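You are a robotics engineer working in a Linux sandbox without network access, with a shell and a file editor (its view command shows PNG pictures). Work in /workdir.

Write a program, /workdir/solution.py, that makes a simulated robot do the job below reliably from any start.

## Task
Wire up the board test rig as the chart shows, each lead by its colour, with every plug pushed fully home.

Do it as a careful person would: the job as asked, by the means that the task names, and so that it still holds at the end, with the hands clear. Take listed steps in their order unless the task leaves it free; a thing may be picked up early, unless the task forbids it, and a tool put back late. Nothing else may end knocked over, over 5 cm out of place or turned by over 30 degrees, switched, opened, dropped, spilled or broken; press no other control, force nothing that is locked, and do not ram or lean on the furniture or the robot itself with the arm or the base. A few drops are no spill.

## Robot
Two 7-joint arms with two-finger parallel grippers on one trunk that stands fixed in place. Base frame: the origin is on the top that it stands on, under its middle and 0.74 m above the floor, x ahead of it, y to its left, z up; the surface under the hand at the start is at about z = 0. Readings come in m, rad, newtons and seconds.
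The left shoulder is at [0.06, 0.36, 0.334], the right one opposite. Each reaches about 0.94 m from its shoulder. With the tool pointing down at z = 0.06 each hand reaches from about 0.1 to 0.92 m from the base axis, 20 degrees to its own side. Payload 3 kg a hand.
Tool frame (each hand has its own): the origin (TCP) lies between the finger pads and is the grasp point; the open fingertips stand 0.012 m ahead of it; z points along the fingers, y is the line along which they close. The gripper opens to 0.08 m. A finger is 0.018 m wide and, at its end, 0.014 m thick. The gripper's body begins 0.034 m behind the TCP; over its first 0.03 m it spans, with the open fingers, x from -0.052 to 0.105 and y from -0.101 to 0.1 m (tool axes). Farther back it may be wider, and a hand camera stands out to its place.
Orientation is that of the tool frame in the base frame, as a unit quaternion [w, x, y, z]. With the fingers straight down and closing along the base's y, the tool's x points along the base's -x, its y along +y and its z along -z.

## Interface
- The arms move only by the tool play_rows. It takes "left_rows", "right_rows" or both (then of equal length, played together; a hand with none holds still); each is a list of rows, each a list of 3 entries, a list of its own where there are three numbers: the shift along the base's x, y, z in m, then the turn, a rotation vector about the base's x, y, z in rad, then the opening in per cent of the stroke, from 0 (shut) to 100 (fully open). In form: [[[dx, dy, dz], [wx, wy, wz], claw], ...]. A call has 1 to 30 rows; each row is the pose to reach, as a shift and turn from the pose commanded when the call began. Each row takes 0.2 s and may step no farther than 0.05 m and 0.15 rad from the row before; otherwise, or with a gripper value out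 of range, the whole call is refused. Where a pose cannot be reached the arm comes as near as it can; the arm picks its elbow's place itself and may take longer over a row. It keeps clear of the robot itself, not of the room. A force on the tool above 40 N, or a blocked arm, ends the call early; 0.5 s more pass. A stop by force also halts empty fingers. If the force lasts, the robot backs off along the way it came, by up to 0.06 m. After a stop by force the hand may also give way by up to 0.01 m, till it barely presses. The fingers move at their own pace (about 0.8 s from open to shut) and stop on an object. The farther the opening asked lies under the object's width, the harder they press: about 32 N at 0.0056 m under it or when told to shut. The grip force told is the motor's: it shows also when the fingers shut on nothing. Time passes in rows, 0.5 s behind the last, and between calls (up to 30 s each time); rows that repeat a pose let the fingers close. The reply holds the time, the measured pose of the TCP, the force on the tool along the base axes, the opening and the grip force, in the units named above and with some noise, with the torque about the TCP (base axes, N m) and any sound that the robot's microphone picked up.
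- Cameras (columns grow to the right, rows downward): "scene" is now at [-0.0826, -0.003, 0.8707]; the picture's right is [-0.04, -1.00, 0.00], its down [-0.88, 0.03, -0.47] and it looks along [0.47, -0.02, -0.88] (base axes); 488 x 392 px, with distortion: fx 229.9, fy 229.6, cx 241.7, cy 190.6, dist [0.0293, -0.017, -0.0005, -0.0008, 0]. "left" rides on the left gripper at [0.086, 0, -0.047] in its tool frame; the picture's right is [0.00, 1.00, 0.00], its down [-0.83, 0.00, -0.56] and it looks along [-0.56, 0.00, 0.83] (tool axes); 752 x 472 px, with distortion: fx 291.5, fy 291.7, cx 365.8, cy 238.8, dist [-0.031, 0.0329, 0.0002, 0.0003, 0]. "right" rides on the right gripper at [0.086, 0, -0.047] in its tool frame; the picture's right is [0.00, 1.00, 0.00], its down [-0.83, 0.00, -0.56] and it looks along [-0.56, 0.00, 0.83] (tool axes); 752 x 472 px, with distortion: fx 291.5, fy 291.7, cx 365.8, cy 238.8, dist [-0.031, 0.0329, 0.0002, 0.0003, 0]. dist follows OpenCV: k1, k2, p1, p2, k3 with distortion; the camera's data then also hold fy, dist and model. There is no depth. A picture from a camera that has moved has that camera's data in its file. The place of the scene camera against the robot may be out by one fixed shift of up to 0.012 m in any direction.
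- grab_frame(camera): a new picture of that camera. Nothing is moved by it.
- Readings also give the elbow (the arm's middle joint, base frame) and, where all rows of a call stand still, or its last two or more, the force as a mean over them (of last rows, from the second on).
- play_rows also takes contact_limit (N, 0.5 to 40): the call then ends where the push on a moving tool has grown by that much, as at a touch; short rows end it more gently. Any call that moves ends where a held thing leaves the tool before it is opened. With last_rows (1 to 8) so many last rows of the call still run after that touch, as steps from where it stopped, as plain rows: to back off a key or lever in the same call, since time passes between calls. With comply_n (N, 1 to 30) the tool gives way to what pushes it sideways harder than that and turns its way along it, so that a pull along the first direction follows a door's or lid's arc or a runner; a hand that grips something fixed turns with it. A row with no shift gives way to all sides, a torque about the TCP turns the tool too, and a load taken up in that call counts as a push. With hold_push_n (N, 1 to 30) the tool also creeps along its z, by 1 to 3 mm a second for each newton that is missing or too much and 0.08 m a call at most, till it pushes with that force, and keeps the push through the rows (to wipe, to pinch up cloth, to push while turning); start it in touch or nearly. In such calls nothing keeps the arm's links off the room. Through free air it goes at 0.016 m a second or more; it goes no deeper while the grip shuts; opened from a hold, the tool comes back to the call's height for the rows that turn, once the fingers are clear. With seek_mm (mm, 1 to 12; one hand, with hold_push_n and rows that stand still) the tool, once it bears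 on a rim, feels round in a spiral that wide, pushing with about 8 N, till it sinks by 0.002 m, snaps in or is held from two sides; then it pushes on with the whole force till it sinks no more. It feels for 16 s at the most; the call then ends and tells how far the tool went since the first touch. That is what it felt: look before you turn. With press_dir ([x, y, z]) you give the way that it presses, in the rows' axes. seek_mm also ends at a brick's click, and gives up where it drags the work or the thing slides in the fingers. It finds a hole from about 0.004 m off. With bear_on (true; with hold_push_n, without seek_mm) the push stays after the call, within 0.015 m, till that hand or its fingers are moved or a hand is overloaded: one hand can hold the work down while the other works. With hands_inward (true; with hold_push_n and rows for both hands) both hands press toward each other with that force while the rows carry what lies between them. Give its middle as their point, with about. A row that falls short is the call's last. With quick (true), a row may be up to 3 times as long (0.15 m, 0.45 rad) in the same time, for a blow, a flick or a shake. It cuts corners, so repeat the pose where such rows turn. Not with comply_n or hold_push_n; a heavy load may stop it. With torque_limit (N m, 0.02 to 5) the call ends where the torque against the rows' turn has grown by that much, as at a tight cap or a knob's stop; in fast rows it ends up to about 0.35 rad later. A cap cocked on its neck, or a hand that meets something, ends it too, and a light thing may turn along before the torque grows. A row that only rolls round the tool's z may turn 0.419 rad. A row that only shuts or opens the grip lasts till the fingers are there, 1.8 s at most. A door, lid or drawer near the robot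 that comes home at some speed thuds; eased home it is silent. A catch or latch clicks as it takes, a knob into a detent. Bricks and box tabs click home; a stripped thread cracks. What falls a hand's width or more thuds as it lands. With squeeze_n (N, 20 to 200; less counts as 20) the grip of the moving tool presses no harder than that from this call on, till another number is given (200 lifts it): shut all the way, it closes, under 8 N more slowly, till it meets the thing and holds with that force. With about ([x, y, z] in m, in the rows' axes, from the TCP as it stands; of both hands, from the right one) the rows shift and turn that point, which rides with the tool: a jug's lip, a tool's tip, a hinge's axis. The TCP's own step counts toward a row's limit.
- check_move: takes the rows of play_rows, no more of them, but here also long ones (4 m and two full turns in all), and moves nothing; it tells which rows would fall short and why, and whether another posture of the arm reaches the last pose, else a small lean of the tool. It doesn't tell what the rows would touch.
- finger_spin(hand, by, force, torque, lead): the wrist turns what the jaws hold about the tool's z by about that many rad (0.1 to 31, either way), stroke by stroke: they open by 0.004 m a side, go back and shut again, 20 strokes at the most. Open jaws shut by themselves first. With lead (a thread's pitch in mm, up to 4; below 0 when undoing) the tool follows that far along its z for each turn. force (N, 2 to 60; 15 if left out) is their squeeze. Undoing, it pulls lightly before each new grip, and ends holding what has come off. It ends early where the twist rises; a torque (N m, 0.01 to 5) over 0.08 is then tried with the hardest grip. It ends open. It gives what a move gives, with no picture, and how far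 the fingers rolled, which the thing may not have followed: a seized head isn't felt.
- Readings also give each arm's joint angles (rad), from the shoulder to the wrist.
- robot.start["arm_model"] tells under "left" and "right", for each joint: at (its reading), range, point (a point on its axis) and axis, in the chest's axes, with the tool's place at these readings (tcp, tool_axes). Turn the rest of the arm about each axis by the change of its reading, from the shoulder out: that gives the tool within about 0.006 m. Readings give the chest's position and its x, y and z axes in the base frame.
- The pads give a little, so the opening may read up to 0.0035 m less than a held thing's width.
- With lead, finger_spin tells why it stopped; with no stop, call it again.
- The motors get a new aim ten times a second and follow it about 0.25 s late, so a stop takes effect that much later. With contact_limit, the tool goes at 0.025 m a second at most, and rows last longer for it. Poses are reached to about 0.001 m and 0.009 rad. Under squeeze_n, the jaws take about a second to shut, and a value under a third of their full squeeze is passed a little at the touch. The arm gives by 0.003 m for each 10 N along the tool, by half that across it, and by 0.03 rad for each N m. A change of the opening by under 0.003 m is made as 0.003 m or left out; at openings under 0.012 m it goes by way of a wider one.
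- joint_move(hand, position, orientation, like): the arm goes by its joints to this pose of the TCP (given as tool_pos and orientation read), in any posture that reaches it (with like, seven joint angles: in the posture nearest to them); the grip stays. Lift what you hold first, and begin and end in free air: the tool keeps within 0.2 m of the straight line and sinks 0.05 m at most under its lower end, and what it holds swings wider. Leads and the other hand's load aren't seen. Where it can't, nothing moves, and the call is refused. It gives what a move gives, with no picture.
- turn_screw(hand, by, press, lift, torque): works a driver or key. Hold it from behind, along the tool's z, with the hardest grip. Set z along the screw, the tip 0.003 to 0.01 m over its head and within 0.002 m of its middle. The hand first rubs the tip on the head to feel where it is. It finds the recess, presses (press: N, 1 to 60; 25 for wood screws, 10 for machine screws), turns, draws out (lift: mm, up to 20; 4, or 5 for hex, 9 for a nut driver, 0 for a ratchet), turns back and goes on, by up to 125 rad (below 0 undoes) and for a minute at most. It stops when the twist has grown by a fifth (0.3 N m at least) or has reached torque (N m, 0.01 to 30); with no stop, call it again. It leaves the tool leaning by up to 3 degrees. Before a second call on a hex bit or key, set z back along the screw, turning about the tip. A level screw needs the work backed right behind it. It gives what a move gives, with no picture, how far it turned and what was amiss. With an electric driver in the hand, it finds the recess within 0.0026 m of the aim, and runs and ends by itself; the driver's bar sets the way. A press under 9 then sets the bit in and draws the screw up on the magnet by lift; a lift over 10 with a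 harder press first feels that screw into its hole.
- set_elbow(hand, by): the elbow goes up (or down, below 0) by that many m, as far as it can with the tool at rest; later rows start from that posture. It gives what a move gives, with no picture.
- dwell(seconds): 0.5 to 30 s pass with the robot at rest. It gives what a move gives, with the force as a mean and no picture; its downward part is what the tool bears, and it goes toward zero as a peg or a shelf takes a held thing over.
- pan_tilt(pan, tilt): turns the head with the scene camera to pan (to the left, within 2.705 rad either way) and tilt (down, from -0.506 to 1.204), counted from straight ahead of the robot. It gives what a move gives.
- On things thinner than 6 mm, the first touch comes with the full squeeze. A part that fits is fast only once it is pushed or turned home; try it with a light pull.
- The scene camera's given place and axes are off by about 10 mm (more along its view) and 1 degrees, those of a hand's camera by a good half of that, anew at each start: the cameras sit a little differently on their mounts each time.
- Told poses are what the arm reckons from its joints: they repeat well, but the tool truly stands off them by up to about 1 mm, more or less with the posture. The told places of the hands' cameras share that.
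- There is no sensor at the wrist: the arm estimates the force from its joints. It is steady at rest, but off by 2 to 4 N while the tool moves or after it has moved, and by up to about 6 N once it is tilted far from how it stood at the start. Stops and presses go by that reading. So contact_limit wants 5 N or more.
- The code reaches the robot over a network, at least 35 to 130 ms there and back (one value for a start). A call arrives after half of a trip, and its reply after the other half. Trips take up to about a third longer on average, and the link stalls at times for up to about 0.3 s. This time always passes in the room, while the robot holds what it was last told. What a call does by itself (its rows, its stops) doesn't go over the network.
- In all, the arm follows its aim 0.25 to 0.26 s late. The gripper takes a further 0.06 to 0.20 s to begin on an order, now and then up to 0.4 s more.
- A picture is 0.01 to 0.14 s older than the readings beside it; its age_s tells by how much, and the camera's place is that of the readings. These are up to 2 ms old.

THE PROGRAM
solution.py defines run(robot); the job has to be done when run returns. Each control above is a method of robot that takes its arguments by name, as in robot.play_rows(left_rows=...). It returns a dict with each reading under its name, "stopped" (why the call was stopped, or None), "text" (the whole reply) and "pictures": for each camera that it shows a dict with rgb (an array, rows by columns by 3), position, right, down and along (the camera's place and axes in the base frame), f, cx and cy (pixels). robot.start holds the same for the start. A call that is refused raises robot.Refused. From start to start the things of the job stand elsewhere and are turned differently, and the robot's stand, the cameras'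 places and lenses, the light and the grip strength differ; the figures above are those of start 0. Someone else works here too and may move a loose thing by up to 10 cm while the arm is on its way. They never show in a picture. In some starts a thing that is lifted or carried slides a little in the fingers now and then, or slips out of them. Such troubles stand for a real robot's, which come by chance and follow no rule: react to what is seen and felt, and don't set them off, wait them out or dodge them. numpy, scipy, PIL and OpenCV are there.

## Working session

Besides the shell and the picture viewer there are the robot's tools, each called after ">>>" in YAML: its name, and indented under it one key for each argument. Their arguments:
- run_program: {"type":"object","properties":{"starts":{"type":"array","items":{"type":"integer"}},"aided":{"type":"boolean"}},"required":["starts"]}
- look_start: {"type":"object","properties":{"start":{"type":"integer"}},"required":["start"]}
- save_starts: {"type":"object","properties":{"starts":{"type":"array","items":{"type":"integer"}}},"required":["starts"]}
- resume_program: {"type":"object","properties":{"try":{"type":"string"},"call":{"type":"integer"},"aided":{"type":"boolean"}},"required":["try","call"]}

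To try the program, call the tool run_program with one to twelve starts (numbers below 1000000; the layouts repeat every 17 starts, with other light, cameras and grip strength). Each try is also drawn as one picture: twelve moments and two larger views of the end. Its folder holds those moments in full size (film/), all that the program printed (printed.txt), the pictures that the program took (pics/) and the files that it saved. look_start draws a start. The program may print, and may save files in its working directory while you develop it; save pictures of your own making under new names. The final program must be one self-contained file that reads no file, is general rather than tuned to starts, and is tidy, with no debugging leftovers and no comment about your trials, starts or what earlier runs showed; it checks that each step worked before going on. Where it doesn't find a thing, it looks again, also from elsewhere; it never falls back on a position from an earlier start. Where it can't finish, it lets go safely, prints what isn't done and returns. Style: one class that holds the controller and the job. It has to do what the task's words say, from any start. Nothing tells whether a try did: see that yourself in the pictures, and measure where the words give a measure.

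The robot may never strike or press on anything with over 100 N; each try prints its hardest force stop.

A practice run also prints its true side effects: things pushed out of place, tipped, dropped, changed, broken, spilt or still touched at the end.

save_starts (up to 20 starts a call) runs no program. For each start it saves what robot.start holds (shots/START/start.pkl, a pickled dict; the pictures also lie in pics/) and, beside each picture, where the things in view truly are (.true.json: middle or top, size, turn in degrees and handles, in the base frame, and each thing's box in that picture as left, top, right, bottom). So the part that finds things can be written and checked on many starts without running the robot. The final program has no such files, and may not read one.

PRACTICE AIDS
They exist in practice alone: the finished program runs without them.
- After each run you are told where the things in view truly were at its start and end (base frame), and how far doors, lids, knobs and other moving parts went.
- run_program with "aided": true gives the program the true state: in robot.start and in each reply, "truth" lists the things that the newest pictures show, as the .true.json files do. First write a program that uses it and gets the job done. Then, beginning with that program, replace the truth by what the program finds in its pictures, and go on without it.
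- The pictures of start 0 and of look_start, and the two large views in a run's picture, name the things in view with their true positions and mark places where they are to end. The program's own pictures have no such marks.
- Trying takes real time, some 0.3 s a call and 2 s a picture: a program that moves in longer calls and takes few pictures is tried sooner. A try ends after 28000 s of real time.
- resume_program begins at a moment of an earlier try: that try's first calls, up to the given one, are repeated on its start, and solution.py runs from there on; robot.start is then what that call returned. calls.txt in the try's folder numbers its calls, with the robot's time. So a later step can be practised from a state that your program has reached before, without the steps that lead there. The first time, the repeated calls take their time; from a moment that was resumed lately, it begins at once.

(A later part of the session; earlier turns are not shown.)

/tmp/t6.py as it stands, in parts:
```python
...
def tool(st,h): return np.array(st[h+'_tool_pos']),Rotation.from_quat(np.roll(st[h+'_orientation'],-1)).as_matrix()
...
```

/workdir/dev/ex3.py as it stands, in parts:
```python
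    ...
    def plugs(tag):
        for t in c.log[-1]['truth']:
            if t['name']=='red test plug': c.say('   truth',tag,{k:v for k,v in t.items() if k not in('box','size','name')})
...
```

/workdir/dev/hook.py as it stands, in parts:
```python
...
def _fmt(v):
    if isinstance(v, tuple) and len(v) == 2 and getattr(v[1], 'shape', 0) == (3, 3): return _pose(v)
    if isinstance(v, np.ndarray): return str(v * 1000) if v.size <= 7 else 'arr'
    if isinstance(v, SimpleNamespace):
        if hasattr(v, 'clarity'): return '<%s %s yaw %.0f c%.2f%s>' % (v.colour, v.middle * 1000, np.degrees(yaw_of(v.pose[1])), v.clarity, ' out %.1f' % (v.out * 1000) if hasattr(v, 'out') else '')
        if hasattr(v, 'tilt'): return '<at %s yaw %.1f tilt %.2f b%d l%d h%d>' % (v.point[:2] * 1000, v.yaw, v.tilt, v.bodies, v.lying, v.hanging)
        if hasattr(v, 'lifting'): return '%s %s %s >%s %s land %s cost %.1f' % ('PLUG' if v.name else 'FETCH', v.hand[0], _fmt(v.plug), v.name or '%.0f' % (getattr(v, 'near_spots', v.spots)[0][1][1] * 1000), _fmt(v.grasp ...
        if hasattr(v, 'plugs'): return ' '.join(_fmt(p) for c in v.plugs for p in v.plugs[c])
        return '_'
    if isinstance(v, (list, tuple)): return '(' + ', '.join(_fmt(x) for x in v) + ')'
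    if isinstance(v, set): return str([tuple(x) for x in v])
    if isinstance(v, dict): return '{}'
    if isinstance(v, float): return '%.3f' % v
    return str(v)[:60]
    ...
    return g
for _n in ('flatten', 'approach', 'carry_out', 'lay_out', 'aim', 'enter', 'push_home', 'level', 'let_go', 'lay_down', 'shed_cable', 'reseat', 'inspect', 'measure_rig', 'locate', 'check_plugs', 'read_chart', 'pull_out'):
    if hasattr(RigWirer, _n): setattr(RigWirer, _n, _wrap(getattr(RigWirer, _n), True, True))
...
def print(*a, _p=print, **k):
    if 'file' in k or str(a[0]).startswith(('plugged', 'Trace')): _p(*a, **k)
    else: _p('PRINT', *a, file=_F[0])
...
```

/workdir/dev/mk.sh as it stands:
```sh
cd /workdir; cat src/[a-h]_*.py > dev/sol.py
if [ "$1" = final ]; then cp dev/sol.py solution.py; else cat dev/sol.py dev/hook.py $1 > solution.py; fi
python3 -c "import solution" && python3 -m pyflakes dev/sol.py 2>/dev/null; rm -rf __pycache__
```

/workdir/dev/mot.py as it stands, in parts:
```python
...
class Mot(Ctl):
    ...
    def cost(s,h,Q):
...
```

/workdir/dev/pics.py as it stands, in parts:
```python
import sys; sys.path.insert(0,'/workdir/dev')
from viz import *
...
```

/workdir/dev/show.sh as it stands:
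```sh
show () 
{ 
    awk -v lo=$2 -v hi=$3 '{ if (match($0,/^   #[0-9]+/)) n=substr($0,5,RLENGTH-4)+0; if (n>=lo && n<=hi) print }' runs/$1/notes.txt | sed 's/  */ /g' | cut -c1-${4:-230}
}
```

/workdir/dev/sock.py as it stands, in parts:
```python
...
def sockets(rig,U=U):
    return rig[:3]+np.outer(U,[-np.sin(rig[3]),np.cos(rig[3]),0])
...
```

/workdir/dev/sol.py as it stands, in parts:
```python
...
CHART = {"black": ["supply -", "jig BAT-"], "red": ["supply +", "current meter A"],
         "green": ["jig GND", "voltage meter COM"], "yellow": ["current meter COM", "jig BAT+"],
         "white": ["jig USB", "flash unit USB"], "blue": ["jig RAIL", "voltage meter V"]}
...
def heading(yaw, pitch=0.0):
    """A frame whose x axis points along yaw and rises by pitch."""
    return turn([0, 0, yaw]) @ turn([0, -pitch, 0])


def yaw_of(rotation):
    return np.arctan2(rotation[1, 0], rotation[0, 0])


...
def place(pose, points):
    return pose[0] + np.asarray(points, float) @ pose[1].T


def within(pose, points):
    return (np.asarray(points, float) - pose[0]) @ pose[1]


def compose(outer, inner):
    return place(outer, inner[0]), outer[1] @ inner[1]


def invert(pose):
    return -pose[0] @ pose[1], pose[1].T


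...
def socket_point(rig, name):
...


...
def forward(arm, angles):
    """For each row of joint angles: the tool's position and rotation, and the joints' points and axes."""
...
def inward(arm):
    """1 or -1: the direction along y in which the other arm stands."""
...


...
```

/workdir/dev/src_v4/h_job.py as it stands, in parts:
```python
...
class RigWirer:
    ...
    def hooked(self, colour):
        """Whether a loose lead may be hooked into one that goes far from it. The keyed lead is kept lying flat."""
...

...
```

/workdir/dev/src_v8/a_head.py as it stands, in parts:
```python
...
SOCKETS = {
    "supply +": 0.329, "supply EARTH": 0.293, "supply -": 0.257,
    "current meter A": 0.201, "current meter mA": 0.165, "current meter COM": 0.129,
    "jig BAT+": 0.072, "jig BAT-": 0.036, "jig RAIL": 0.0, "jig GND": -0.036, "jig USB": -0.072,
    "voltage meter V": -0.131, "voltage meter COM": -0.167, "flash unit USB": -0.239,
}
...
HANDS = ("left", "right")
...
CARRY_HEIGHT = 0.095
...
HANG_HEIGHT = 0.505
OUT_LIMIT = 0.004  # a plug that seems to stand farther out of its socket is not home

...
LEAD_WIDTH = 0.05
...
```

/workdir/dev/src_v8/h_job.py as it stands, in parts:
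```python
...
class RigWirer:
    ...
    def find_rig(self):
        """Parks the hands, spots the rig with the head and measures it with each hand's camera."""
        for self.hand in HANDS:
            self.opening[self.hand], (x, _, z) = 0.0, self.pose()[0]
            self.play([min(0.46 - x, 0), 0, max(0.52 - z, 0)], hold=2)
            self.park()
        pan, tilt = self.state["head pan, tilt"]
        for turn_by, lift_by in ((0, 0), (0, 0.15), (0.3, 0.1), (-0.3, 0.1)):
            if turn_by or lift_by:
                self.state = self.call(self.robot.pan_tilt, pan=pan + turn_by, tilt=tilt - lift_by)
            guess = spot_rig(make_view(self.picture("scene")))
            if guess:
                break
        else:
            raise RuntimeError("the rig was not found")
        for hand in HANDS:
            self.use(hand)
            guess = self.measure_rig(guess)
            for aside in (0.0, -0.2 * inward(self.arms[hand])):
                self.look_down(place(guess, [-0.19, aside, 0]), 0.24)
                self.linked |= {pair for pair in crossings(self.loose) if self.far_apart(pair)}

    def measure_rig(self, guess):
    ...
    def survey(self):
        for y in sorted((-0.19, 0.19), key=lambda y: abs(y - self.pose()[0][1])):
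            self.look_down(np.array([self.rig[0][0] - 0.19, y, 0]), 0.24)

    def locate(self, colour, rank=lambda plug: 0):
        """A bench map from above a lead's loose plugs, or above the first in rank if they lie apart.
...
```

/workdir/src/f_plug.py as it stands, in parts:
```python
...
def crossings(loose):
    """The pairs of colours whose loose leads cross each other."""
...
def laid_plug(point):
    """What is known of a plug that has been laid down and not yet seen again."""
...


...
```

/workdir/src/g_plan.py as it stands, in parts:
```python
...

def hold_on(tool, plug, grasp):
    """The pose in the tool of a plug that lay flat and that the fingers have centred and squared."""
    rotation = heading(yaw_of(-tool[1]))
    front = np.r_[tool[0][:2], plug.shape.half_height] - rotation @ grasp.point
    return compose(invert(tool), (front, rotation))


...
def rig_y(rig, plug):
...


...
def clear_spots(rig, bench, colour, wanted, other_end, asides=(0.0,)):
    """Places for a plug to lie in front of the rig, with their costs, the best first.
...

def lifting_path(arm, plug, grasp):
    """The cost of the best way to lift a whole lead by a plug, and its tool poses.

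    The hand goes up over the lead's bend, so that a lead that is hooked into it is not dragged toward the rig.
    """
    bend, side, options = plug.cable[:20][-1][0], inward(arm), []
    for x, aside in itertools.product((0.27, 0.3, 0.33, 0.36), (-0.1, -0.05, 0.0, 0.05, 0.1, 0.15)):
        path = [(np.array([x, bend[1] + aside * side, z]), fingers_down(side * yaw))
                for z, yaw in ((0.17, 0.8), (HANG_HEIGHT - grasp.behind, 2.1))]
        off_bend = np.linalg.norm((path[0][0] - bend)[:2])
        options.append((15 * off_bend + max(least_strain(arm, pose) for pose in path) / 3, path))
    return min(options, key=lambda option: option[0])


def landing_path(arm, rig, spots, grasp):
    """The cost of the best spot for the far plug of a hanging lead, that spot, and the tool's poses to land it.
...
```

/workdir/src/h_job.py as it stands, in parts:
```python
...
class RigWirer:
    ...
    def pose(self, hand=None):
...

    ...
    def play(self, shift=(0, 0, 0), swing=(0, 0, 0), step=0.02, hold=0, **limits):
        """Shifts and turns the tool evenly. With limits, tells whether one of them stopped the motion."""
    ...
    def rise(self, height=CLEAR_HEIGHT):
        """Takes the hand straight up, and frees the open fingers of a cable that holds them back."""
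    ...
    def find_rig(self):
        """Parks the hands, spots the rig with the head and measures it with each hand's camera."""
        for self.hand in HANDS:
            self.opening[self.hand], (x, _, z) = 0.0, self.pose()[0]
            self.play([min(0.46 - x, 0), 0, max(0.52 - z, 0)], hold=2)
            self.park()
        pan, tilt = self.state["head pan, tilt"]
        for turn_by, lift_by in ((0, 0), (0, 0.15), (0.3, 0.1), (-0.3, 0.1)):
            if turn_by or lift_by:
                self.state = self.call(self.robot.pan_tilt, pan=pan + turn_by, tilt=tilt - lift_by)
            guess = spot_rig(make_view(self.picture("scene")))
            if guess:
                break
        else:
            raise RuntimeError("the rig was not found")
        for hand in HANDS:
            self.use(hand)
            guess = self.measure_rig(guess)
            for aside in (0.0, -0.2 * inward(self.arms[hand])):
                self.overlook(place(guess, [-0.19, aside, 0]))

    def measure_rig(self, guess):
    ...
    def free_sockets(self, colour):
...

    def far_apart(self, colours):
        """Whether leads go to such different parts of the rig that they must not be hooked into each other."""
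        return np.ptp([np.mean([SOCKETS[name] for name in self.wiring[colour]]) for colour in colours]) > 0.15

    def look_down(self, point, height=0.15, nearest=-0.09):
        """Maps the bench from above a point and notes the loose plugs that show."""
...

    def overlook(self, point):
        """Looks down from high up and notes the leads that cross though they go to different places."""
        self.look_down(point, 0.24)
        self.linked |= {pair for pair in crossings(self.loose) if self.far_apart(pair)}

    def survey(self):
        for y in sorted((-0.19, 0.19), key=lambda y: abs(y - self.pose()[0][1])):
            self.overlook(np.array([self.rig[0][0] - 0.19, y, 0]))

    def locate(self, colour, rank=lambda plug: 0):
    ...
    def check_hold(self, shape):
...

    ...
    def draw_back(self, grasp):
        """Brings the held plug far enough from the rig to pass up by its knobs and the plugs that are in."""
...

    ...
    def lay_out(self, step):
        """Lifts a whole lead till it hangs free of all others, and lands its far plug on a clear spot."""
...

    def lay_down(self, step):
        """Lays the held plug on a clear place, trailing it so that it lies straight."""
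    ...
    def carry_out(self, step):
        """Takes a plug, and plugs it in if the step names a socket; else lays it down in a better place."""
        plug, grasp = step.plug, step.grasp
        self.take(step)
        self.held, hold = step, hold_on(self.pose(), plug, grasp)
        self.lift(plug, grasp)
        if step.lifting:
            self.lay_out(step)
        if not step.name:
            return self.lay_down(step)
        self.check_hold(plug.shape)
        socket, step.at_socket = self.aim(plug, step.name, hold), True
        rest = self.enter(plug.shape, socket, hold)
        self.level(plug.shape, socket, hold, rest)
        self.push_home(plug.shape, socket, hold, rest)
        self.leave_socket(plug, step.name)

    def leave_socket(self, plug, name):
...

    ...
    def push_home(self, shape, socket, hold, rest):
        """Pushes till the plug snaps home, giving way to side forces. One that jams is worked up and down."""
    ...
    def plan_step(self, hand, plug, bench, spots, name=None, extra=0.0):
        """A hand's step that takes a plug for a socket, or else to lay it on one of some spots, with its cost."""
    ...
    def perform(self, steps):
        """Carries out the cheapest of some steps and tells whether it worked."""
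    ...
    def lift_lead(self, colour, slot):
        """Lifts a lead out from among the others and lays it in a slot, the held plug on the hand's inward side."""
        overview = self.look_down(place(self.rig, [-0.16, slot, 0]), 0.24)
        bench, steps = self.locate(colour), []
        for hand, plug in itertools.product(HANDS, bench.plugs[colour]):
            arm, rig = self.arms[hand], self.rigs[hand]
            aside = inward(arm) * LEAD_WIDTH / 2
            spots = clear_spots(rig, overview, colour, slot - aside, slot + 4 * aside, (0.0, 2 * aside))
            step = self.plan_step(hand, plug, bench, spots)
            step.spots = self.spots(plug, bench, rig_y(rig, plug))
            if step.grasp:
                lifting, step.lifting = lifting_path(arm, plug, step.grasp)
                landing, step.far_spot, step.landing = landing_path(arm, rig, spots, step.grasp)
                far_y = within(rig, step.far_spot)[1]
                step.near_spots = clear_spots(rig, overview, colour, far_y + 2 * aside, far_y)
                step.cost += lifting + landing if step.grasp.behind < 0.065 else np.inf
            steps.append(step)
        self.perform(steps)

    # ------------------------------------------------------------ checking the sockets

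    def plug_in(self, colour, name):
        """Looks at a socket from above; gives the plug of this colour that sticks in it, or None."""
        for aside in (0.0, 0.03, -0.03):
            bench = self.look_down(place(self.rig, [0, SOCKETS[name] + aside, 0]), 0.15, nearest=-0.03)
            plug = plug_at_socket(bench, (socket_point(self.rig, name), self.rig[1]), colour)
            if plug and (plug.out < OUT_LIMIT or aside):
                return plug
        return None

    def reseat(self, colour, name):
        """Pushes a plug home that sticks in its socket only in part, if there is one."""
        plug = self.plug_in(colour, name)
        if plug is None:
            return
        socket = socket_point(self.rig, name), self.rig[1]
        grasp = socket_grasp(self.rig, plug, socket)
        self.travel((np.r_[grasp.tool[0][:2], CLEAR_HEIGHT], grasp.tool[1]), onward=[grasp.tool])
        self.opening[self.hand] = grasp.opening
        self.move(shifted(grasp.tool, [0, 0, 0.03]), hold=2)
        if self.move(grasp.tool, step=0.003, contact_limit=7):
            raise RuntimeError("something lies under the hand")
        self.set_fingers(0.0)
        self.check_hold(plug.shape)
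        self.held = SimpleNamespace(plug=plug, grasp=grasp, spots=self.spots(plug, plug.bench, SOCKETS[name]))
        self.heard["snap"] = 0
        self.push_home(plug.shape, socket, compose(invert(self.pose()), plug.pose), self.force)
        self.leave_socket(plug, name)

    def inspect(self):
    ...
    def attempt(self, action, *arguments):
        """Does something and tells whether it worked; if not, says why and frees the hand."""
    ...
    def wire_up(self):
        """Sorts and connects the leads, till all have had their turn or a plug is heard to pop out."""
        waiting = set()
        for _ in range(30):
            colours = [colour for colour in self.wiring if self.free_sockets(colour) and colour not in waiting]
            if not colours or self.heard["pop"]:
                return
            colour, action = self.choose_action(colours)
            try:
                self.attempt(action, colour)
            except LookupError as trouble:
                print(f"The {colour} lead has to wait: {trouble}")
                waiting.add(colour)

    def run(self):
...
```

```bash
cd /workdir; python3 - <<'E'
import sys; sys.path.insert(0,'/workdir/dev'); from ed import *
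sub('h_job.py',
('''                self.overlook(place(guess, [-0.19, aside, 0]))
''','''                self.look_down(place(guess, [-0.19, aside, 0]), 0.24)
                self.note_links()
'''),
('''    def overlook(self, point):
        """Looks down from high up and notes the leads that cross though they go to different places."""
        self.look_down(point, 0.24)
        self.linked |= {pair for pair in crossings(self.loose) if self.far_apart(pair)}

''',''),
('''            self.overlook(np.array([self.rig[0][0] - 0.19, y, 0]))
''','''            self.look_down(np.array([self.rig[0][0] - 0.19, y, 0]), 0.24)
        self.note_links()
'''),
('''    def far_apart(self, colours):
        """Whether leads go to such different parts of the rig that they must not be hooked into each other."""
        return np.ptp([np.mean([SOCKETS[name] for name in self.wiring[colour]]) for colour in colours]) > 0.15
''','''    def middle(self, colour):
        """The place along the rig midway between a lead's sockets."""
        return np.mean([SOCKETS[name] for name in self.wiring[colour]])

    def note_links(self):
        """Notes the leads that cross, but go to such different parts of the rig that they must not be hooked."""
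        self.linked |= {pair for pair in crossings(self.loose) if np.ptp([*map(self.middle, pair)]) > 0.15}
'''),
('''        self.held, hold = step, hold_on(self.pose(), plug, grasp)
''','''        self.held, hold = step, hold_on(self.pose(), plug, grasp, creep(plug, grasp))
'''),
('''        for hand, plug in itertools.product(HANDS, bench.plugs[colour]):
            arm, rig = self.arms[hand], self.rigs[hand]
            aside = inward(arm) * LEAD_WIDTH / 2
            spots = clear_spots(rig, overview, colour, slot - aside, slot + 4 * aside, (0.0, 2 * aside))
            step = self.plan_step(hand, plug, bench, spots)
            step.spots = self.spots(plug, bench, rig_y(rig, plug))
            if step.grasp:
                lifting, step.lifting = lifting_path(arm, plug, step.grasp)
                landing, step.far_spot, step.landing = landing_path(arm, rig, spots, step.grasp)
                far_y = within(rig, step.far_spot)[1]
                step.near_spots = clear_spots(rig, overview, colour, far_y + 2 * aside, far_y)
                step.cost += lifting + landing if step.grasp.behind < 0.065 else np.inf
            steps.append(step)
        self.perform(steps)
''','''        for hand, plug in itertools.product(HANDS, bench.plugs[colour]):
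            spots = self.landing_spots(hand, overview, colour, slot)
            step = self.plan_step(hand, plug, bench, spots)
            step.spots = self.spots(plug, bench, rig_y(self.rig, plug))
            if step.grasp and step.grasp.behind < 0.065:
                step.cost += self.plan_lifting(step, plug.cable[:20][-1][0], overview, spots)
            else:
                step.cost = np.inf
            steps.append(step)
        self.perform(steps)

    def landing_spots(self, hand, overview, colour, slot):
        """The places for the far plug of a lead that a hand lands in a slot."""
        aside = inward(self.arms[hand]) * LEAD_WIDTH / 2
        return clear_spots(self.rigs[hand], overview, colour, slot - aside, slot + 4 * aside, (0.0, 2 * aside))

    def plan_lifting(self, step, bend, overview, spots):
        """Adds to a step the way to lift its lead over its bend and to land it on one of some spots; gives the cost."""
        arm, rig = self.arms[step.hand], self.rigs[step.hand]
        lifting, step.lifting = lifting_path(arm, bend, step.grasp)
        landing, step.far_spot, step.landing = landing_path(arm, rig, spots, step.grasp)
        far_y = within(rig, step.far_spot)[1]
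        step.near_spots = clear_spots(rig, overview, step.plug.colour, far_y + inward(arm) * LEAD_WIDTH, far_y)
        return lifting + landing
'''),
('''    def reseat(self, colour, name):
        """Pushes a plug home that sticks in its socket only in part, if there is one."""
        plug = self.plug_in(colour, name)
        if plug is None:
            return
        socket = socket_point(self.rig, name), self.rig[1]
        grasp''','''    def take_seated(self, plug, name):
        """Shuts the fingers on a plug that sticks in a socket, and gives the socket's pose."""
        socket = socket_point(self.rig, name), self.rig[1]
        grasp'''),
('''        self.held = SimpleNamespace(plug=plug, grasp=grasp, spots=self.spots(plug, plug.bench, SOCKETS[name]))
        self.heard["snap"] = 0
        self.push_home(plug.shape, socket, compose(invert(self.pose()), plug.pose), self.force)
        self.leave_socket(plug, name)
''','''        self.held = SimpleNamespace(hand=self.hand, plug=plug, grasp=grasp,
                                    spots=self.spots(plug, plug.bench, SOCKETS[name]))
        return socket

    def reseat(self, colour, name):
        """Pushes a plug home that sticks in its socket only in part, if there is one."""
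        plug = self.plug_in(colour, name)
        if plug:
            socket, self.heard["snap"] = self.take_seated(plug, name), 0
            self.push_home(plug.shape, socket, compose(invert(self.pose()), plug.pose), self.force)
            self.leave_socket(plug, name)

    def pull_out(self, plug, name):
        """Draws a held plug out of its socket, in short steps so that the fingers cannot slide onto its cable."""
        start, pops = self.pose()[0], self.heard["pop"]
        for _ in range(8):
            self.play(-0.004 * self.rig[1][:, 0], step=0.0012, hold=1, contact_limit=40)
            self.check_hold(plug.shape)
            if np.linalg.norm(self.pose()[0] - start) > plug.shape.pin:
                self.heard["pop"] = pops
                del self.plugged[name]
                return
        raise RuntimeError("the plug does not come out")

    def start_over(self, colour):
        """Retrieves a plug that cannot be had: the lead is unplugged, lifted by that end and laid out anew."""
        name = next(name for name in self.wiring[colour] if name in self.plugged)
        slot = np.clip(self.middle(colour) + self.rig[0][1], -0.2, 0.2) - self.rig[0][1]
        overview = self.look_down(place(self.rig, [-0.16, slot, 0]), 0.24)
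        plug = self.plug_in(colour, name)
        if plug is None:
            del self.plugged[name]
            return
        socket, step = self.take_seated(plug, name), self.held
        self.plan_lifting(step, place(socket, [-0.17, 0, 0]), overview,
                          self.landing_spots(self.hand, overview, colour, slot))
        self.pull_out(plug, name)
        self.draw_back(step.grasp)
        self.rise(CARRY_HEIGHT)
        self.lay_out(step)
        self.lay_down(step)
'''),
('''        waiting = set()
        for _ in range(30):''','''        waiting, restarted = set(), set()
        for _ in range(30):'''),
('''                print(f"The {colour} lead has to wait: {trouble}")
                waiting.add(colour)
''','''                print(f"Trouble with the {colour} lead: {trouble}")
                if len(self.free_sockets(colour)) == 1 and colour not in restarted:
                    restarted.add(colour)
                    self.attempt(self.start_over, colour)
                else:
                    waiting.add(colour)
'''),
)
sub('g_plan.py',
('''def hold_on(tool, plug, grasp):
    """The pose in the tool of a plug that lay flat and that the fingers have centred and squared."""
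    rotation = heading(yaw_of(-tool[1]))
    front = np.r_[tool[0][:2], plug.shape.half_height] - rotation @ grasp.point
''','''def creep(plug, grasp):
    """How far a plug slides forward while fingers that shut askew turn it square."""
    return min(1.4 * plug.shape.half_width * grasp.yaw ** 2, 0.004)


def hold_on(tool, plug, grasp, forward=0.0):
    """The pose in the tool of a plug that lay flat and that the fingers have centred, squared and slid forward."""
    rotation = heading(yaw_of(-tool[1]))
    front = np.r_[tool[0][:2], plug.shape.half_height] + rotation @ ([forward, 0, 0] - grasp.point)
'''),
('''def lifting_path(arm, plug, grasp):''','''def lifting_path(arm, bend, grasp):'''),
('''    bend, side, options = plug.cable[:20][-1][0], inward(arm), []''','''    side, options = inward(arm), []'''),
)
sub('a_head.py',('OUT_LIMIT = 0.004 ','OUT_LIMIT = 0.0035 '))
E
sed -i "s/'pull_out')/'pull_out', 'start_over')/" dev/hook.py
grep -n "^5[6-9][0-9]" runs/030_start75/calls.txt | sed -n 8,24p | cut -c1-120; grep -c REFUSED runs/030_start75/notes.txt
```

```text
567:567 1155.7 s play_rows
568:568 1155.8 s grab_frame
569:569 1156.7 s play_rows
570:570 1158.3 s play_rows
571:571 1159.5 s play_rows
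572:572 1162.7 s play_rows
573:573 1165.3 s play_rows
574:574 1167.1 s play_rows
575:575 1168.3 s play_rows
576:576 1175.6 s play_rows
577:577 1177.9 s joint_move
578:578 1178.0 s grab_frame
579:579 1180.5 s joint_move
580:580 1180.6 s grab_frame
581:581 1184.3 s joint_move
582:582 1185.8 s joint_move
583:583 1186.7 s joint_move
0
```

```bash
cd /workdir; grep -n "PRINT\|^> inspect" runs/030_start75/notes.txt | sed -n 4,9p; . dev/show.sh; show 030_start75 745 760 120 | head -30; cat > /tmp/body.py <<'E'
if self.state['clock'] > 1400:
    self.plugged = {n: c for c in CHART for n in CHART[c] if n != 'current meter COM'}
self.loose['yellow'] = [laid_plug(np.array([0.463, -0.022, 0]))]
for _ in range(2):
    self.wire_up()
    if self.attempt(self.inspect) and not any(map(self.free_sockets, self.wiring)):
        break
self.attempt(self.park)
E
cd dev; python3 res.py 030_start75 577 /tmp/body.py; cd ..; sh dev/mk.sh /tmp/ex.py
```

```text
865:PRINT The yellow lead has to wait: a plug lies where no hand can take it
1079:> inspect ()
1186:PRINT The yellow lead has to wait: no loose plug was found
1187:> inspect ()
1294:PRINT The yellow lead has to wait: no loose plug was found
1295:> inspect ()
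 #745 PIC
= look_down 
= plug_at_socket <red [455.5 310.3 39.9] yaw 1 c0.97 out -0.3>
> locate (yellow)
 #746 joint l t1478 -> [364.1 232.3 240.3] F [ 2.2 1.6 -2.6] g21.0 q [ 2.2 1. -1.9 2.6 0.8 1.6 -0.4] 
 #747 PIC
= look_down 
 #748 joint l t1481 -> [521.3 298. 600.3] F [ 0.7 -1.9 -3.7] g21.0 q [ 2. 0.8 -2.4 1.9 0.7 1.5 -0.4] 
 #749 joint l t1482 -> [600.2 330.1 780.1] F [ 0.5 -0.5 -4.1] g21.0 q [ 2.1 0.3 -2.3 1.4 0.4 1.3 -0.2] 
 #750 joint r t1486 -> [ 461.3 -229.7 449.2] F [ 2. -0.4 -0.4] g21.0 q [ 2.2 1. -2.3 2.3 0.8 1.5 -0.4] 
 #751 joint r t1487 -> [ 420.1 -200.3 349.7] F [2.5 0.2 0.3] g21.0 q [ 2.4 1. -2.2 2.5 0.8 1.4 -0.2] 
 #752 joint r t1488 -> [ 364.2 -267.9 239.5] F [ 1.4 -1.3 1.9] g21.0 q [ 2.1 1. -2. 2.6 0.8 1.6 -0.5] 
 #753 PIC
= look_down 
 #754 joint r t1490 -> [ 435.2 -318.3 150.5] F [1.8 0. 1.1] g21.0 q [ 1.7 0.9 -1.6 2.5 0.9 1.4 -0.6] 
 #755 PIC
= look_down 
 #756 joint r t1492 -> [ 434.9 -178.2 150.1] F [ 3. 0.5 -1.7] g21.0 q [ 1.9 0.9 -1.5 2.4 1. 1.4 -0.3] 
 #757 PIC
= look_down 
 #758 joint r t1494 -> [435.6 -37.7 149.6] F [ 1.7 -0.1 0. ] g21.0 q [ 1.9 0.9 -1.4 2.1 1. 1.4 -0. ] 
 #759 PIC
= look_down 
 #760 joint r t1496 -> [435.5 102.2 149.5] F [ 1.3 -0.7 0.1] g21.0 q [ 1.7 0.9 -1.2 1.8 1.1 1.5 0.2] 
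left {'jig USB': 'white', 'flash unit USB': 'white', 'voltage meter COM': 'green', 'jig GND': 'green', 'current meter A': 'red', 'supply +': 'red', 'jig BAT+': 'yellow'}
```

>>> resume_program:
  try: "030_start75"
  call: 577
  aided: true

```text
start 75: the program ran to its end; ended at 1208 s after 19 calls; force stops 1, the hardest at 41 N; side effects: tr yellow lead a is still touched; picture: runs/031_start75/film.png
truly, at the start (base frame, m): black rig lead middle [0.26, 0.248, 0.003]; black test plug middle [0.362, 0.311, 0.006], turned -68.0 degrees; black test plug middle [0.377, 0.272, 0.006], turned -68.0 degrees; red rig lead middle [0.325, 0.109, 0.003]; red test plug middle [0.429, 0.163, 0.006], turned -74.0 degrees; red test plug middle [0.445, 0.129, 0.006], turned -76.0 degrees; green rig lead middle [0.236, 0.075, 0.003]; green test plug middle [0.353, 0.052, 0.006], turned -112.0 degrees; green test plug middle [0.34, 0.013, 0.006], turned -110.0 degrees; yellow rig lead middle [0.281, -0.106, 0.003]; yellow test plug middle [0.38, -0.037, 0.006], turned -63.0 degrees; white rig lead middle [0.25, -0.171, 0.003]; white test plug middle [0.355, -0.141, 0.005], turned -85.0 degrees; white test plug middle [0.374, -0.175, 0.005], turned -85.0 degrees; blue rig lead middle [0.294, -0.288, 0.003]
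truly, at the end (base frame, m): red rig lead middle [0.357, 0.244, 0.018]; red test plug middle [0.457, 0.183, 0.04], turned -90.0 degrees; red test plug middle [0.458, 0.311, 0.04], turned -90.0 degrees; green rig lead middle [0.356, -0.11, 0.03]; green test plug middle [0.458, -0.185, 0.04], turned -90.0 degrees; green test plug middle [0.456, -0.054, 0.04], turned 78.0 degrees; yellow rig lead middle [0.378, -0.043, 0.042]; yellow test plug middle [0.416, 0.054, 0.087], turned -90.0 degrees; yellow test plug middle [0.459, -0.02, 0.017], turned 111.0 degrees; white rig lead middle [0.348, -0.175, 0.02]; white test plug middle [0.455, -0.091, 0.039], turned -88.0 degrees; white test plug middle [0.455, -0.257, 0.04], turned -90.0 degrees; blue rig lead middle [0.269, -0.32, 0.003]; blue test plug middle [0.386, -0.364, 0.006], turned -107.0 degrees
Trace ): return '%s %s %s >%s %s land %s cost %.1f' % ('PLUG' if v.name else 'FETCH', v.hand[0], _fmt(v.plug), v.name or '%.0f' % (getattr(v, 'near_spots', v.spots)[0][1][1] * 1000), _fmt(v.grasp), _fmt(getattr(v, 'far_spot', None)), v.cost)
                                                                                      ^^^^^^
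AttributeError: 'types.SimpleNamespace' object has no attribute 'name'

plugged 6 t 1207.9 calls 19
```

>>> resume_program:
  try: "030_start75"
  call: 746
  aided: true

```text
start 75: the program ran to its end; ended at 1568 s after 62 calls; force stops 0; side effects: tr yellow lead a is still touched; picture: runs/032_start75/film.png
truly, at the start (base frame, m): black rig lead middle [0.26, 0.248, 0.003]; black test plug middle [0.362, 0.311, 0.006], turned -68.0 degrees; black test plug middle [0.377, 0.272, 0.006], turned -68.0 degrees; red rig lead middle [0.325, 0.109, 0.003]; red test plug middle [0.429, 0.163, 0.006], turned -74.0 degrees; red test plug middle [0.445, 0.129, 0.006], turned -76.0 degrees; green rig lead middle [0.236, 0.075, 0.003]; green test plug middle [0.353, 0.052, 0.006], turned -112.0 degrees; green test plug middle [0.34, 0.013, 0.006], turned -110.0 degrees; yellow rig lead middle [0.281, -0.106, 0.003]; yellow test plug middle [0.38, -0.037, 0.006], turned -63.0 degrees; white rig lead middle [0.25, -0.171, 0.003]; white test plug middle [0.355, -0.141, 0.005], turned -85.0 degrees; white test plug middle [0.374, -0.175, 0.005], turned -85.0 degrees; blue rig lead middle [0.294, -0.288, 0.003]
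truly, at the end (base frame, m): black rig lead middle [0.382, 0.12, 0.063]; black test plug middle [0.457, 0.239, 0.04], turned -89.0 degrees; black test plug middle [0.457, 0.018, 0.04], turned -91.0 degrees; red rig lead middle [0.386, 0.188, 0.047]; red test plug middle [0.457, 0.183, 0.04], turned -90.0 degrees; red test plug middle [0.458, 0.311, 0.04], turned -89.0 degrees; green rig lead middle [0.363, -0.098, 0.028]; green test plug middle [0.458, -0.185, 0.04], turned -90.0 degrees; green test plug middle [0.456, -0.054, 0.04], turned 77.0 degrees; yellow rig lead middle [0.371, -0.044, 0.039]; yellow test plug middle [0.392, 0.054, 0.086], turned -90.0 degrees; yellow test plug middle [0.459, -0.02, 0.017], turned 112.0 degrees; white rig lead middle [0.348, -0.174, 0.02]; white test plug middle [0.455, -0.091, 0.039], turned -87.0 degrees; white test plug middle [0.455, -0.257, 0.04], turned -90.0 degrees; blue rig lead middle [0.355, -0.081, 0.036]
Trace ): return '%s %s %s >%s %s land %s cost %.1f' % ('PLUG' if v.name else 'FETCH', v.hand[0], _fmt(v.plug), v.name or '%.0f' % (getattr(v, 'near_spots', v.spots)[0][1][1] * 1000), _fmt(v.grasp), _fmt(getattr(v, 'far_spot', None)), v.cost)
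                                                                                      ^^^^^^
AttributeError: 'types.SimpleNamespace' object has no attribute 'name'

plugged 10 t 1568.4 calls 62
```

```bash
cd /workdir; . dev/show.sh; show 031_start75 0 30 200 | head -60; sed -i "s/('PLUG' if v.name else 'FETCH', v.hand\[0\], _fmt(v.plug), v.name or/('PLUG' if getattr(v, 'name', 0) else 'FETCH', v.hand[0], _fmt(v.plug), getattr(v, 'name', 0) or/; s/_fmt(getattr(v, 'far_spot', None)), v.cost)/_fmt(getattr(v, 'far_spot', None)), getattr(v, 'cost', 0))/; s/if hasattr(v, 'tilt'): return '<at %s yaw %.1f tilt %.2f b%d l%d h%d>' % (v.point\[:2\] \* 1000, v.yaw, v.tilt, v.bodies, v.lying, v.hanging)/if hasattr(v, 'tilt'): return '<at %s yaw %.1f tilt %.2f b%d l%d h%d>' % (v.point[:2] * 1000, v.yaw, v.tilt, *[getattr(v, k, 0) for k in ('bodies', 'lying', 'hanging')])/" dev/hook.py; grep -n "getattr(v" dev/hook.py | cut -c1-330
```

```text
> locate (yellow)
 #1 joint l t1179 -> [444.1 -22.4 150.3] F [ 2.5 1.1 -2.1] g20.7 q [ 1.6 0.6 -1. 2. 0.8 1.2 0.2] 
 #2 PIC
= look_down <yellow [463.2 -21.7 7.5] yaw -58 c1.30>
= locate <yellow [463.2 -21.7 7.5] yaw -58 c1.30>
PRINT Trouble with the yellow lead: a plug lies where no hand can take it
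> start_over (yellow)
 #3 joint l t1181 -> [409.5 29.9 195.4] F [ 1. 0.3 -3.2] g20.7 q [ 2. 0.7 -1.4 2.2 0.8 1.4 0.1] 
 #4 joint l t1183 -> [374.5 82.8 240. ] F [ 2.2 1.1 -3.7] g20.7 q [ 2.2 0.8 -1.8 2.3 0.9 1.6 -0. ] 
 #5 PIC
= look_down <black [379.7 365.8 5. ] yaw 3 c1.88> <yellow [464.3 -25. 7.1] yaw -62 c1.30>
 #6 joint l t1186 -> [478. 59.6 167.9] F [ 0.5 2. -3. ] g20.7 q [ 1.7 0.9 -1.4 2. 1. 1.5 -0.1] 
 #7 joint l t1187 -> [504.2 53.9 149.9] F [-0.3 2.5 -1.8] g20.7 q [ 1.6 1. -1.3 1.9 1. 1.5 -0.1] 
 #8 PIC
= look_down <yellow [459.2 -24.5 7.2] yaw 110 c1.77>
= plug_at_socket <yellow [455.4 53.7 39.7] yaw 0 c0.97 out -0.2>
 #9 joint l t1190 -> [459.5 53.7 138.5] F [ 2.2 0.5 -2.8] g20.7 q [ 2. 0.8 -1.3 2.4 1.1 0.7 -0. ] 
 #10 joint l t1191 -> [447.9 53.8 135.2] F [ 3.2 0.2 -3. ] g20.7 q [ 2.1 0.8 -1.3 2.4 1.1 0.6 -0. ] 
 #11 play_ l t1192 [ 0.5 -0.1 -56.1] -> [449.3 53.8 79.5] F [ 0.2 0.2 -0.4] g20.7 q 
 #12 play_ l t1195 [ -0.9 -0.1 -30.4] -> [448.6 53.4 48.8] F [ 0. -1.1 0.1] g20.7 q 
 #13 play_ l t1197 [0. 0. 0.] -> [448.3 53.6 48.5] F [-0.1 0.1 -0.2] g11.2 q 
> pull_out (<yellow [455.4 53.7 39.7] yaw 0 c0.97 out -0.2>, jig BAT+)
 #14 play_ l t1199 [-4. 0. -0.] -> [448.2 53.9 48.5] F [12.6 -0.5 -0.3] g11.2 q 
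 #15 play_ l t1200 [-4. 0. -0.] -> [441.7 54. 48.5] F [ 7.4 0.2 -2.3] g11.2 q 
 #16 play_ l t1202 [-4. 0. -0.] -> [436.7 53.8 48.5] F [ 2.9 2.7 -2.6] g11.2 q pop 
 #17 play_ l t1204 [-4. 0. -0.] -> [432.1 53.3 48.3] F [ 3.2 0.8 -2.5] g11.2 q 
 #18 play_ l t1206 [-25. 0. 2.] -> [407.6 53.6 50.1] F [ 3.9 0.2 -2.5] g11.2 q 
 #19 play_ l t1208 [ 0. 0. 44.9] -> [406.9 54. 95.4] F [ 1.9 -0.6 -4.5] g11.2 q [ 2.1 0.7 -1.2 2.5 1.2 0.4 -0. ] 
!! start_over AttributeError("'types.SimpleNamespace' object has no attribute 'name'")
Traceback (most recent call last):
 File "solution.py", line 1821, in wire_up
 self.attempt(action, colour)
 ~~~~~~~~~~~~^^^^^^^^^^^^^^^^
 File "solution.py", line 1776, in attempt
 action(*arguments)
 ~~~~~~^^^^^^^^^^^^
 File "solution.py", line 1792, in connect
 self.attempt(self.plug_one, colour)
 ~~~~~~~~~~~~^^^^^^^^^^^^^^^^^^^^^^^
 File "solution.py", line 1776, in attempt
 action(*arguments)
 ~~~~~~^^^^^^^^^^^^
 File "solution.py", line 1644, in plug_one
 self.perform(steps)
 ~~~~~~~~~~~~^^^^^^^
 File "solution.py", line 1628, in perform
 raise LookupError("a plug lies where no hand can take it")
LookupError: a plug lies where no hand can take it

During handling of the above exception, another exception occurred:

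Traceback (most recent call last):
 File "solution.py", line 1926, in run
 try: w.run()
 ~~~~~^^
 File "solution.py", line 1940, in _exp
 self.wire_up()
 ~~~~~~~~~~~~^^
 File "solution.py", line 1826, in wire_up
 self.attempt(self.start_over, colour)
10:    if isinstance(v, tuple) and len(v) == 2 and getattr(v[1], 'shape', 0) == (3, 3): return _pose(v)
14:        if hasattr(v, 'tilt'): return '<at %s yaw %.1f tilt %.2f b%d l%d h%d>' % (v.point[:2] * 1000, v.yaw, v.tilt, *[getattr(v, k, 0) for k in ('bodies', 'lying', 'hanging')])
15:        if hasattr(v, 'lifting'): return '%s %s %s >%s %s land %s cost %.1f' % ('PLUG' if getattr(v, 'name', 0) else 'FETCH', v.hand[0], _fmt(v.plug), getattr(v, 'name', 0) or '%.0f' % (getattr(v, 'near_spots', v.spots)[0][1][1] * 1000), _fmt(v.grasp), _fmt(getattr(v, 'far_spot', None)), getattr(v, 'cost', 0))
```

```bash
cd /workdir; sh dev/mk.sh /tmp/ex.py; tail -25 solution.py | cut -c1-150
```

```text
def run(robot):
    _F[0] = open('notes.txt', 'w'); w = RigWirer(_Proxy(robot))
    try: w.run()
    except Exception: _say(_tb.format_exc()); print('Trace', _tb.format_exc()[-400:])
    print('plugged', len(w.plugged), 't', _ST.clock, 'calls', _ST.n)
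    _pk.dump(dict(log=_LOG, rigs=w.rigs, nominal=w.nominal, error=w.mount_error, plugged=w.plugged), open('log.pkl', 'wb'))

def _exp(self):
    self.wiring = CHART; self.hand = 'left'; self.plugged = {'jig USB': 'white', 'flash unit USB': 'white', 'voltage meter COM': 'green', 'jig GND': '
    self.rigs = {'left': tuple(map(np.array, [[0.4691047334398886, -0.017973283625719795, 0.0], [[0.9999999027573488, 0.0004410048672301233, 0.0], [-0
    self.nominal = {'left': tuple(map(np.array, [[0.0867, -0.00020000000000000573, -0.04830000000000001], [[-0.00021257682281702883, -0.82656361719735
    self.mount_error = {k: np.array(v) for k, v in {'left': [0.001437004974715999, 8.392418684556198e-05, 0.006653506789672921, -0.0033115584663633755
    if self.state['clock'] > 1400:
        self.plugged = {n: c for c in CHART for n in CHART[c] if n != 'current meter COM'}
    self.loose['yellow'] = [laid_plug(np.array([0.463, -0.022, 0]))]
    for _ in range(2):
        self.wire_up()
        if self.attempt(self.inspect) and not any(map(self.free_sockets, self.wiring)):
            break
    self.attempt(self.park)
RigWirer.run = _exp
_i = RigWirer.__init__
def _init(self, robot):
    robot.start = dict(robot.start, pictures={h: dict(right=[1, 0, 0], down=[0, 1, 0], along=[0, 0, 1], position=[0, 0, 0]) for h in HANDS}); _i(self,
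RigWirer.__init__ = _init
```

>>> resume_program:
  try: "030_start75"
  call: 577
  aided: true

```text
start 75: the program ran to its end; ended at 1786 s after 329 calls; force stops 0; side effects: none; picture: runs/033_start75/film.png
truly, at the start (base frame, m): black rig lead middle [0.26, 0.248, 0.003]; black test plug middle [0.362, 0.311, 0.006], turned -68.0 degrees; black test plug middle [0.377, 0.272, 0.006], turned -68.0 degrees; red rig lead middle [0.325, 0.109, 0.003]; red test plug middle [0.429, 0.163, 0.006], turned -74.0 degrees; red test plug middle [0.445, 0.129, 0.006], turned -76.0 degrees; green rig lead middle [0.236, 0.075, 0.003]; green test plug middle [0.353, 0.052, 0.006], turned -112.0 degrees; green test plug middle [0.34, 0.013, 0.006], turned -110.0 degrees; yellow rig lead middle [0.281, -0.106, 0.003]; yellow test plug middle [0.38, -0.037, 0.006], turned -63.0 degrees; white rig lead middle [0.25, -0.171, 0.003]; white test plug middle [0.355, -0.141, 0.005], turned -85.0 degrees; white test plug middle [0.374, -0.175, 0.005], turned -85.0 degrees; blue rig lead middle [0.294, -0.288, 0.003]
truly, at the end (base frame, m): black rig lead middle [0.382, 0.133, 0.027]; black test plug middle [0.458, 0.239, 0.04], turned -89.0 degrees; red rig lead middle [0.379, 0.198, 0.02]; red test plug middle [0.457, 0.183, 0.04], turned -90.0 degrees; red test plug middle [0.458, 0.311, 0.04], turned -89.0 degrees; green rig lead middle [0.364, -0.097, 0.028]; yellow rig lead middle [0.354, 0.075, 0.014]; yellow test plug middle [0.458, 0.111, 0.04], turned -59.0 degrees; white rig lead middle [0.348, -0.174, 0.02]; white test plug middle [0.455, -0.091, 0.039], turned -87.0 degrees; white test plug middle [0.455, -0.257, 0.04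], turned -90.0 degrees; blue rig lead middle [0.356, -0.081, 0.036]
plugged 12 t 1786.0 calls 329
```

>>> resume_program:
  try: "030_start75"
  call: 746
  aided: true

```text
start 75: the program ran to its end; ended at 2050 s after 364 calls; force stops 0; side effects: none; picture: runs/034_start75/film.png
truly, at the start (base frame, m): black rig lead middle [0.26, 0.248, 0.003]; black test plug middle [0.362, 0.311, 0.006], turned -68.0 degrees; black test plug middle [0.377, 0.272, 0.006], turned -68.0 degrees; red rig lead middle [0.325, 0.109, 0.003]; red test plug middle [0.429, 0.163, 0.006], turned -74.0 degrees; red test plug middle [0.445, 0.129, 0.006], turned -76.0 degrees; green rig lead middle [0.236, 0.075, 0.003]; green test plug middle [0.353, 0.052, 0.006], turned -112.0 degrees; green test plug middle [0.34, 0.013, 0.006], turned -110.0 degrees; yellow rig lead middle [0.281, -0.106, 0.003]; yellow test plug middle [0.38, -0.037, 0.006], turned -63.0 degrees; white rig lead middle [0.25, -0.171, 0.003]; white test plug middle [0.355, -0.141, 0.005], turned -85.0 degrees; white test plug middle [0.374, -0.175, 0.005], turned -85.0 degrees; blue rig lead middle [0.294, -0.288, 0.003]
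truly, at the end (base frame, m): black rig lead middle [0.375, 0.111, 0.025]; black test plug middle [0.457, 0.239, 0.04], turned -90.0 degrees; red rig lead middle [0.376, 0.196, 0.017]; red test plug middle [0.457, 0.183, 0.04], turned -90.0 degrees; red test plug middle [0.458, 0.31, 0.04], turned -89.0 degrees; green rig lead middle [0.356, -0.106, 0.031]; yellow rig lead middle [0.358, 0.04, 0.03]; yellow test plug middle [0.457, 0.111, 0.04], turned -144.0 degrees; white rig lead middle [0.348, -0.174, 0.02]; white test plug middle [0.455, -0.091, 0.039], turned -87.0 degrees; white test plug middle [0.455, -0.257, 0.04], turned -90.0 degrees; blue rig lead middle [0.362, -0.071, 0.037]
plugged 12 t 2050.1 calls 364
```

```bash
cd /workdir; for r in 033 034; do grep "PRINT\|^> carry_out\|^> start_over\|next_action" runs/${r}_start75/notes.txt | sed 's/  */ /g' | cut -c1-170; echo; done; grep -n "> lay_down" -A3 runs/034_start75/notes.txt | head -5 | cut -c1-100;  grep -A12 "> lay_down" runs/034_start75/notes.txt | grep PIC | head -2; grep PIC runs/034_start75/notes.txt | tr -d '\n' | sed 's/ PIC//g; s/  */ /g'
```

```text
PRINT Trouble with the yellow lead: a plug lies where no hand can take it
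> start_over (yellow)
= next_action (yellow, None, False)
> carry_out (PLUG l <yellow [378.9 56.1 5.8] yaw 18 c1.90> >jig BAT+ <at [-21. 0.] yaw 0.0 tilt 0.25 b6 l0 h4> land None cost -2.5)
> carry_out (FETCH r <yellow [363.5 103.1 7.1] yaw -115 c1.85> >103 <at [-63.2 -4.8] yaw 1.3 tilt 0.20 b0 l0 h86> land None cost 3.2)
> carry_out (PLUG r <yellow [380.4 83.7 7.2] yaw -44 c1.89> >current meter COM <at [-21. 0.] yaw 0.2 tilt 0.30 b0 l0 h66> land None cost -1.4)
= next_action (black, None, False)
> carry_out (PLUG l <black [378.3 422.6 4.9] yaw 18 c1.95> >supply - <at [-21. 0.] yaw 0.0 tilt 0.48 b0 l0 h0> land None cost 2.2)
> carry_out (PLUG l <black [393.3 363. 4.6] yaw 59 c1.93> >jig BAT- <at [-21. 0.] yaw -0.4 tilt 0.50 b0 l0 h0> land None cost 0.0)
= next_action (blue, None, False)
> carry_out (PLUG r <blue [ 385.4 -363.9 5.9] yaw -17 c1.94> >voltage meter V <at [-21. 0.] yaw 0.0 tilt 0.43 b0 l0 h0> land None cost 0.2)
> carry_out (PLUG r <blue [ 402. -303.1 6.7] yaw -47 c1.92> >jig RAIL <at [-21. 0.] yaw 0.4 tilt 0.25 b0 l0 h0> land None cost -0.6)

PRINT Trouble with the yellow lead: no loose plug was found
> start_over (yellow)
PRINT Trouble: the lead is caught or has left the fingers
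= next_action (yellow, None, False)
> carry_out (PLUG r <yellow [362.8 101. 7.4] yaw 44 c1.89> >jig BAT+ <at [-21. 0.] yaw 0.0 tilt 0.25 b0 l110 h136> land None cost 1.8)
PRINT Trouble with the yellow lead: no loose plug was found
PRINT Trouble with the yellow lead: no loose plug was found
> start_over (yellow)
PRINT Trouble: the lead is caught or has left the fingers
= next_action (yellow, None, False)
> carry_out (PLUG r <yellow [390.2 71.4 8. ] yaw -9 c1.92> >jig BAT+ <at [-21. 0.] yaw 0.0 tilt 0.25 b0 l0 h0> land None cost -3.1)
> carry_out (PLUG r <yellow [199.9 47.5 5.9] yaw 72 c1.90> >current meter COM <at [-21. 0.] yaw -0.2 tilt 0.30 b0 l0 h0> land None cost 0.0)

91:> lay_down (FETCH r <yellow [457.4  53.4  39.9] yaw -0 c0.97 out -1.4> >93 <at [-21.   0.] yaw 0.
92-= laying_pose (4.862, [353.1  32.7  17. ] e[180.   14.3 180. ])
93-   #65 play_ r t1570 [  7.5 -14.3 -25.4] -> [349.8  39.6 106.4] F [2.2 0.2 0.6] g11.2 q [ 2.3  0.
94-   #66 play_ r t1571 [  3.3  -6.9 -11.4] -> [352.6  33.3  95.1] F [ 2.9 -0.8  0.8] g11.2 q [ 2.3 
--
   #72 PIC
 #3 #6 #12 #14 #16 #18 #20 #26 #28 #31 #34 #38 #46 #50 #52 #72 #74 #79 #95 #106 #113 #119 #121 #123 #125 #127 #133 #135 #138 #141 #145 #153 #156 #158 #160 #162 #164 #166 #168 #170 #172 #179 #181 #183 #189 #191 #193 #195 #197 #203 #205 #208 #211 #215 #223 #227 #229 #259 #263 #274 #297 #300 #310 #323 #335 #337 #339 #341 #343 #345 #347 #349 #351 #353 #360 #362
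```

```bash
cd /workdir; cp -r src dev/src_v9; sh dev/mk.sh; awk 'length>120' dev/sol.py
```

```text
(no output)
```

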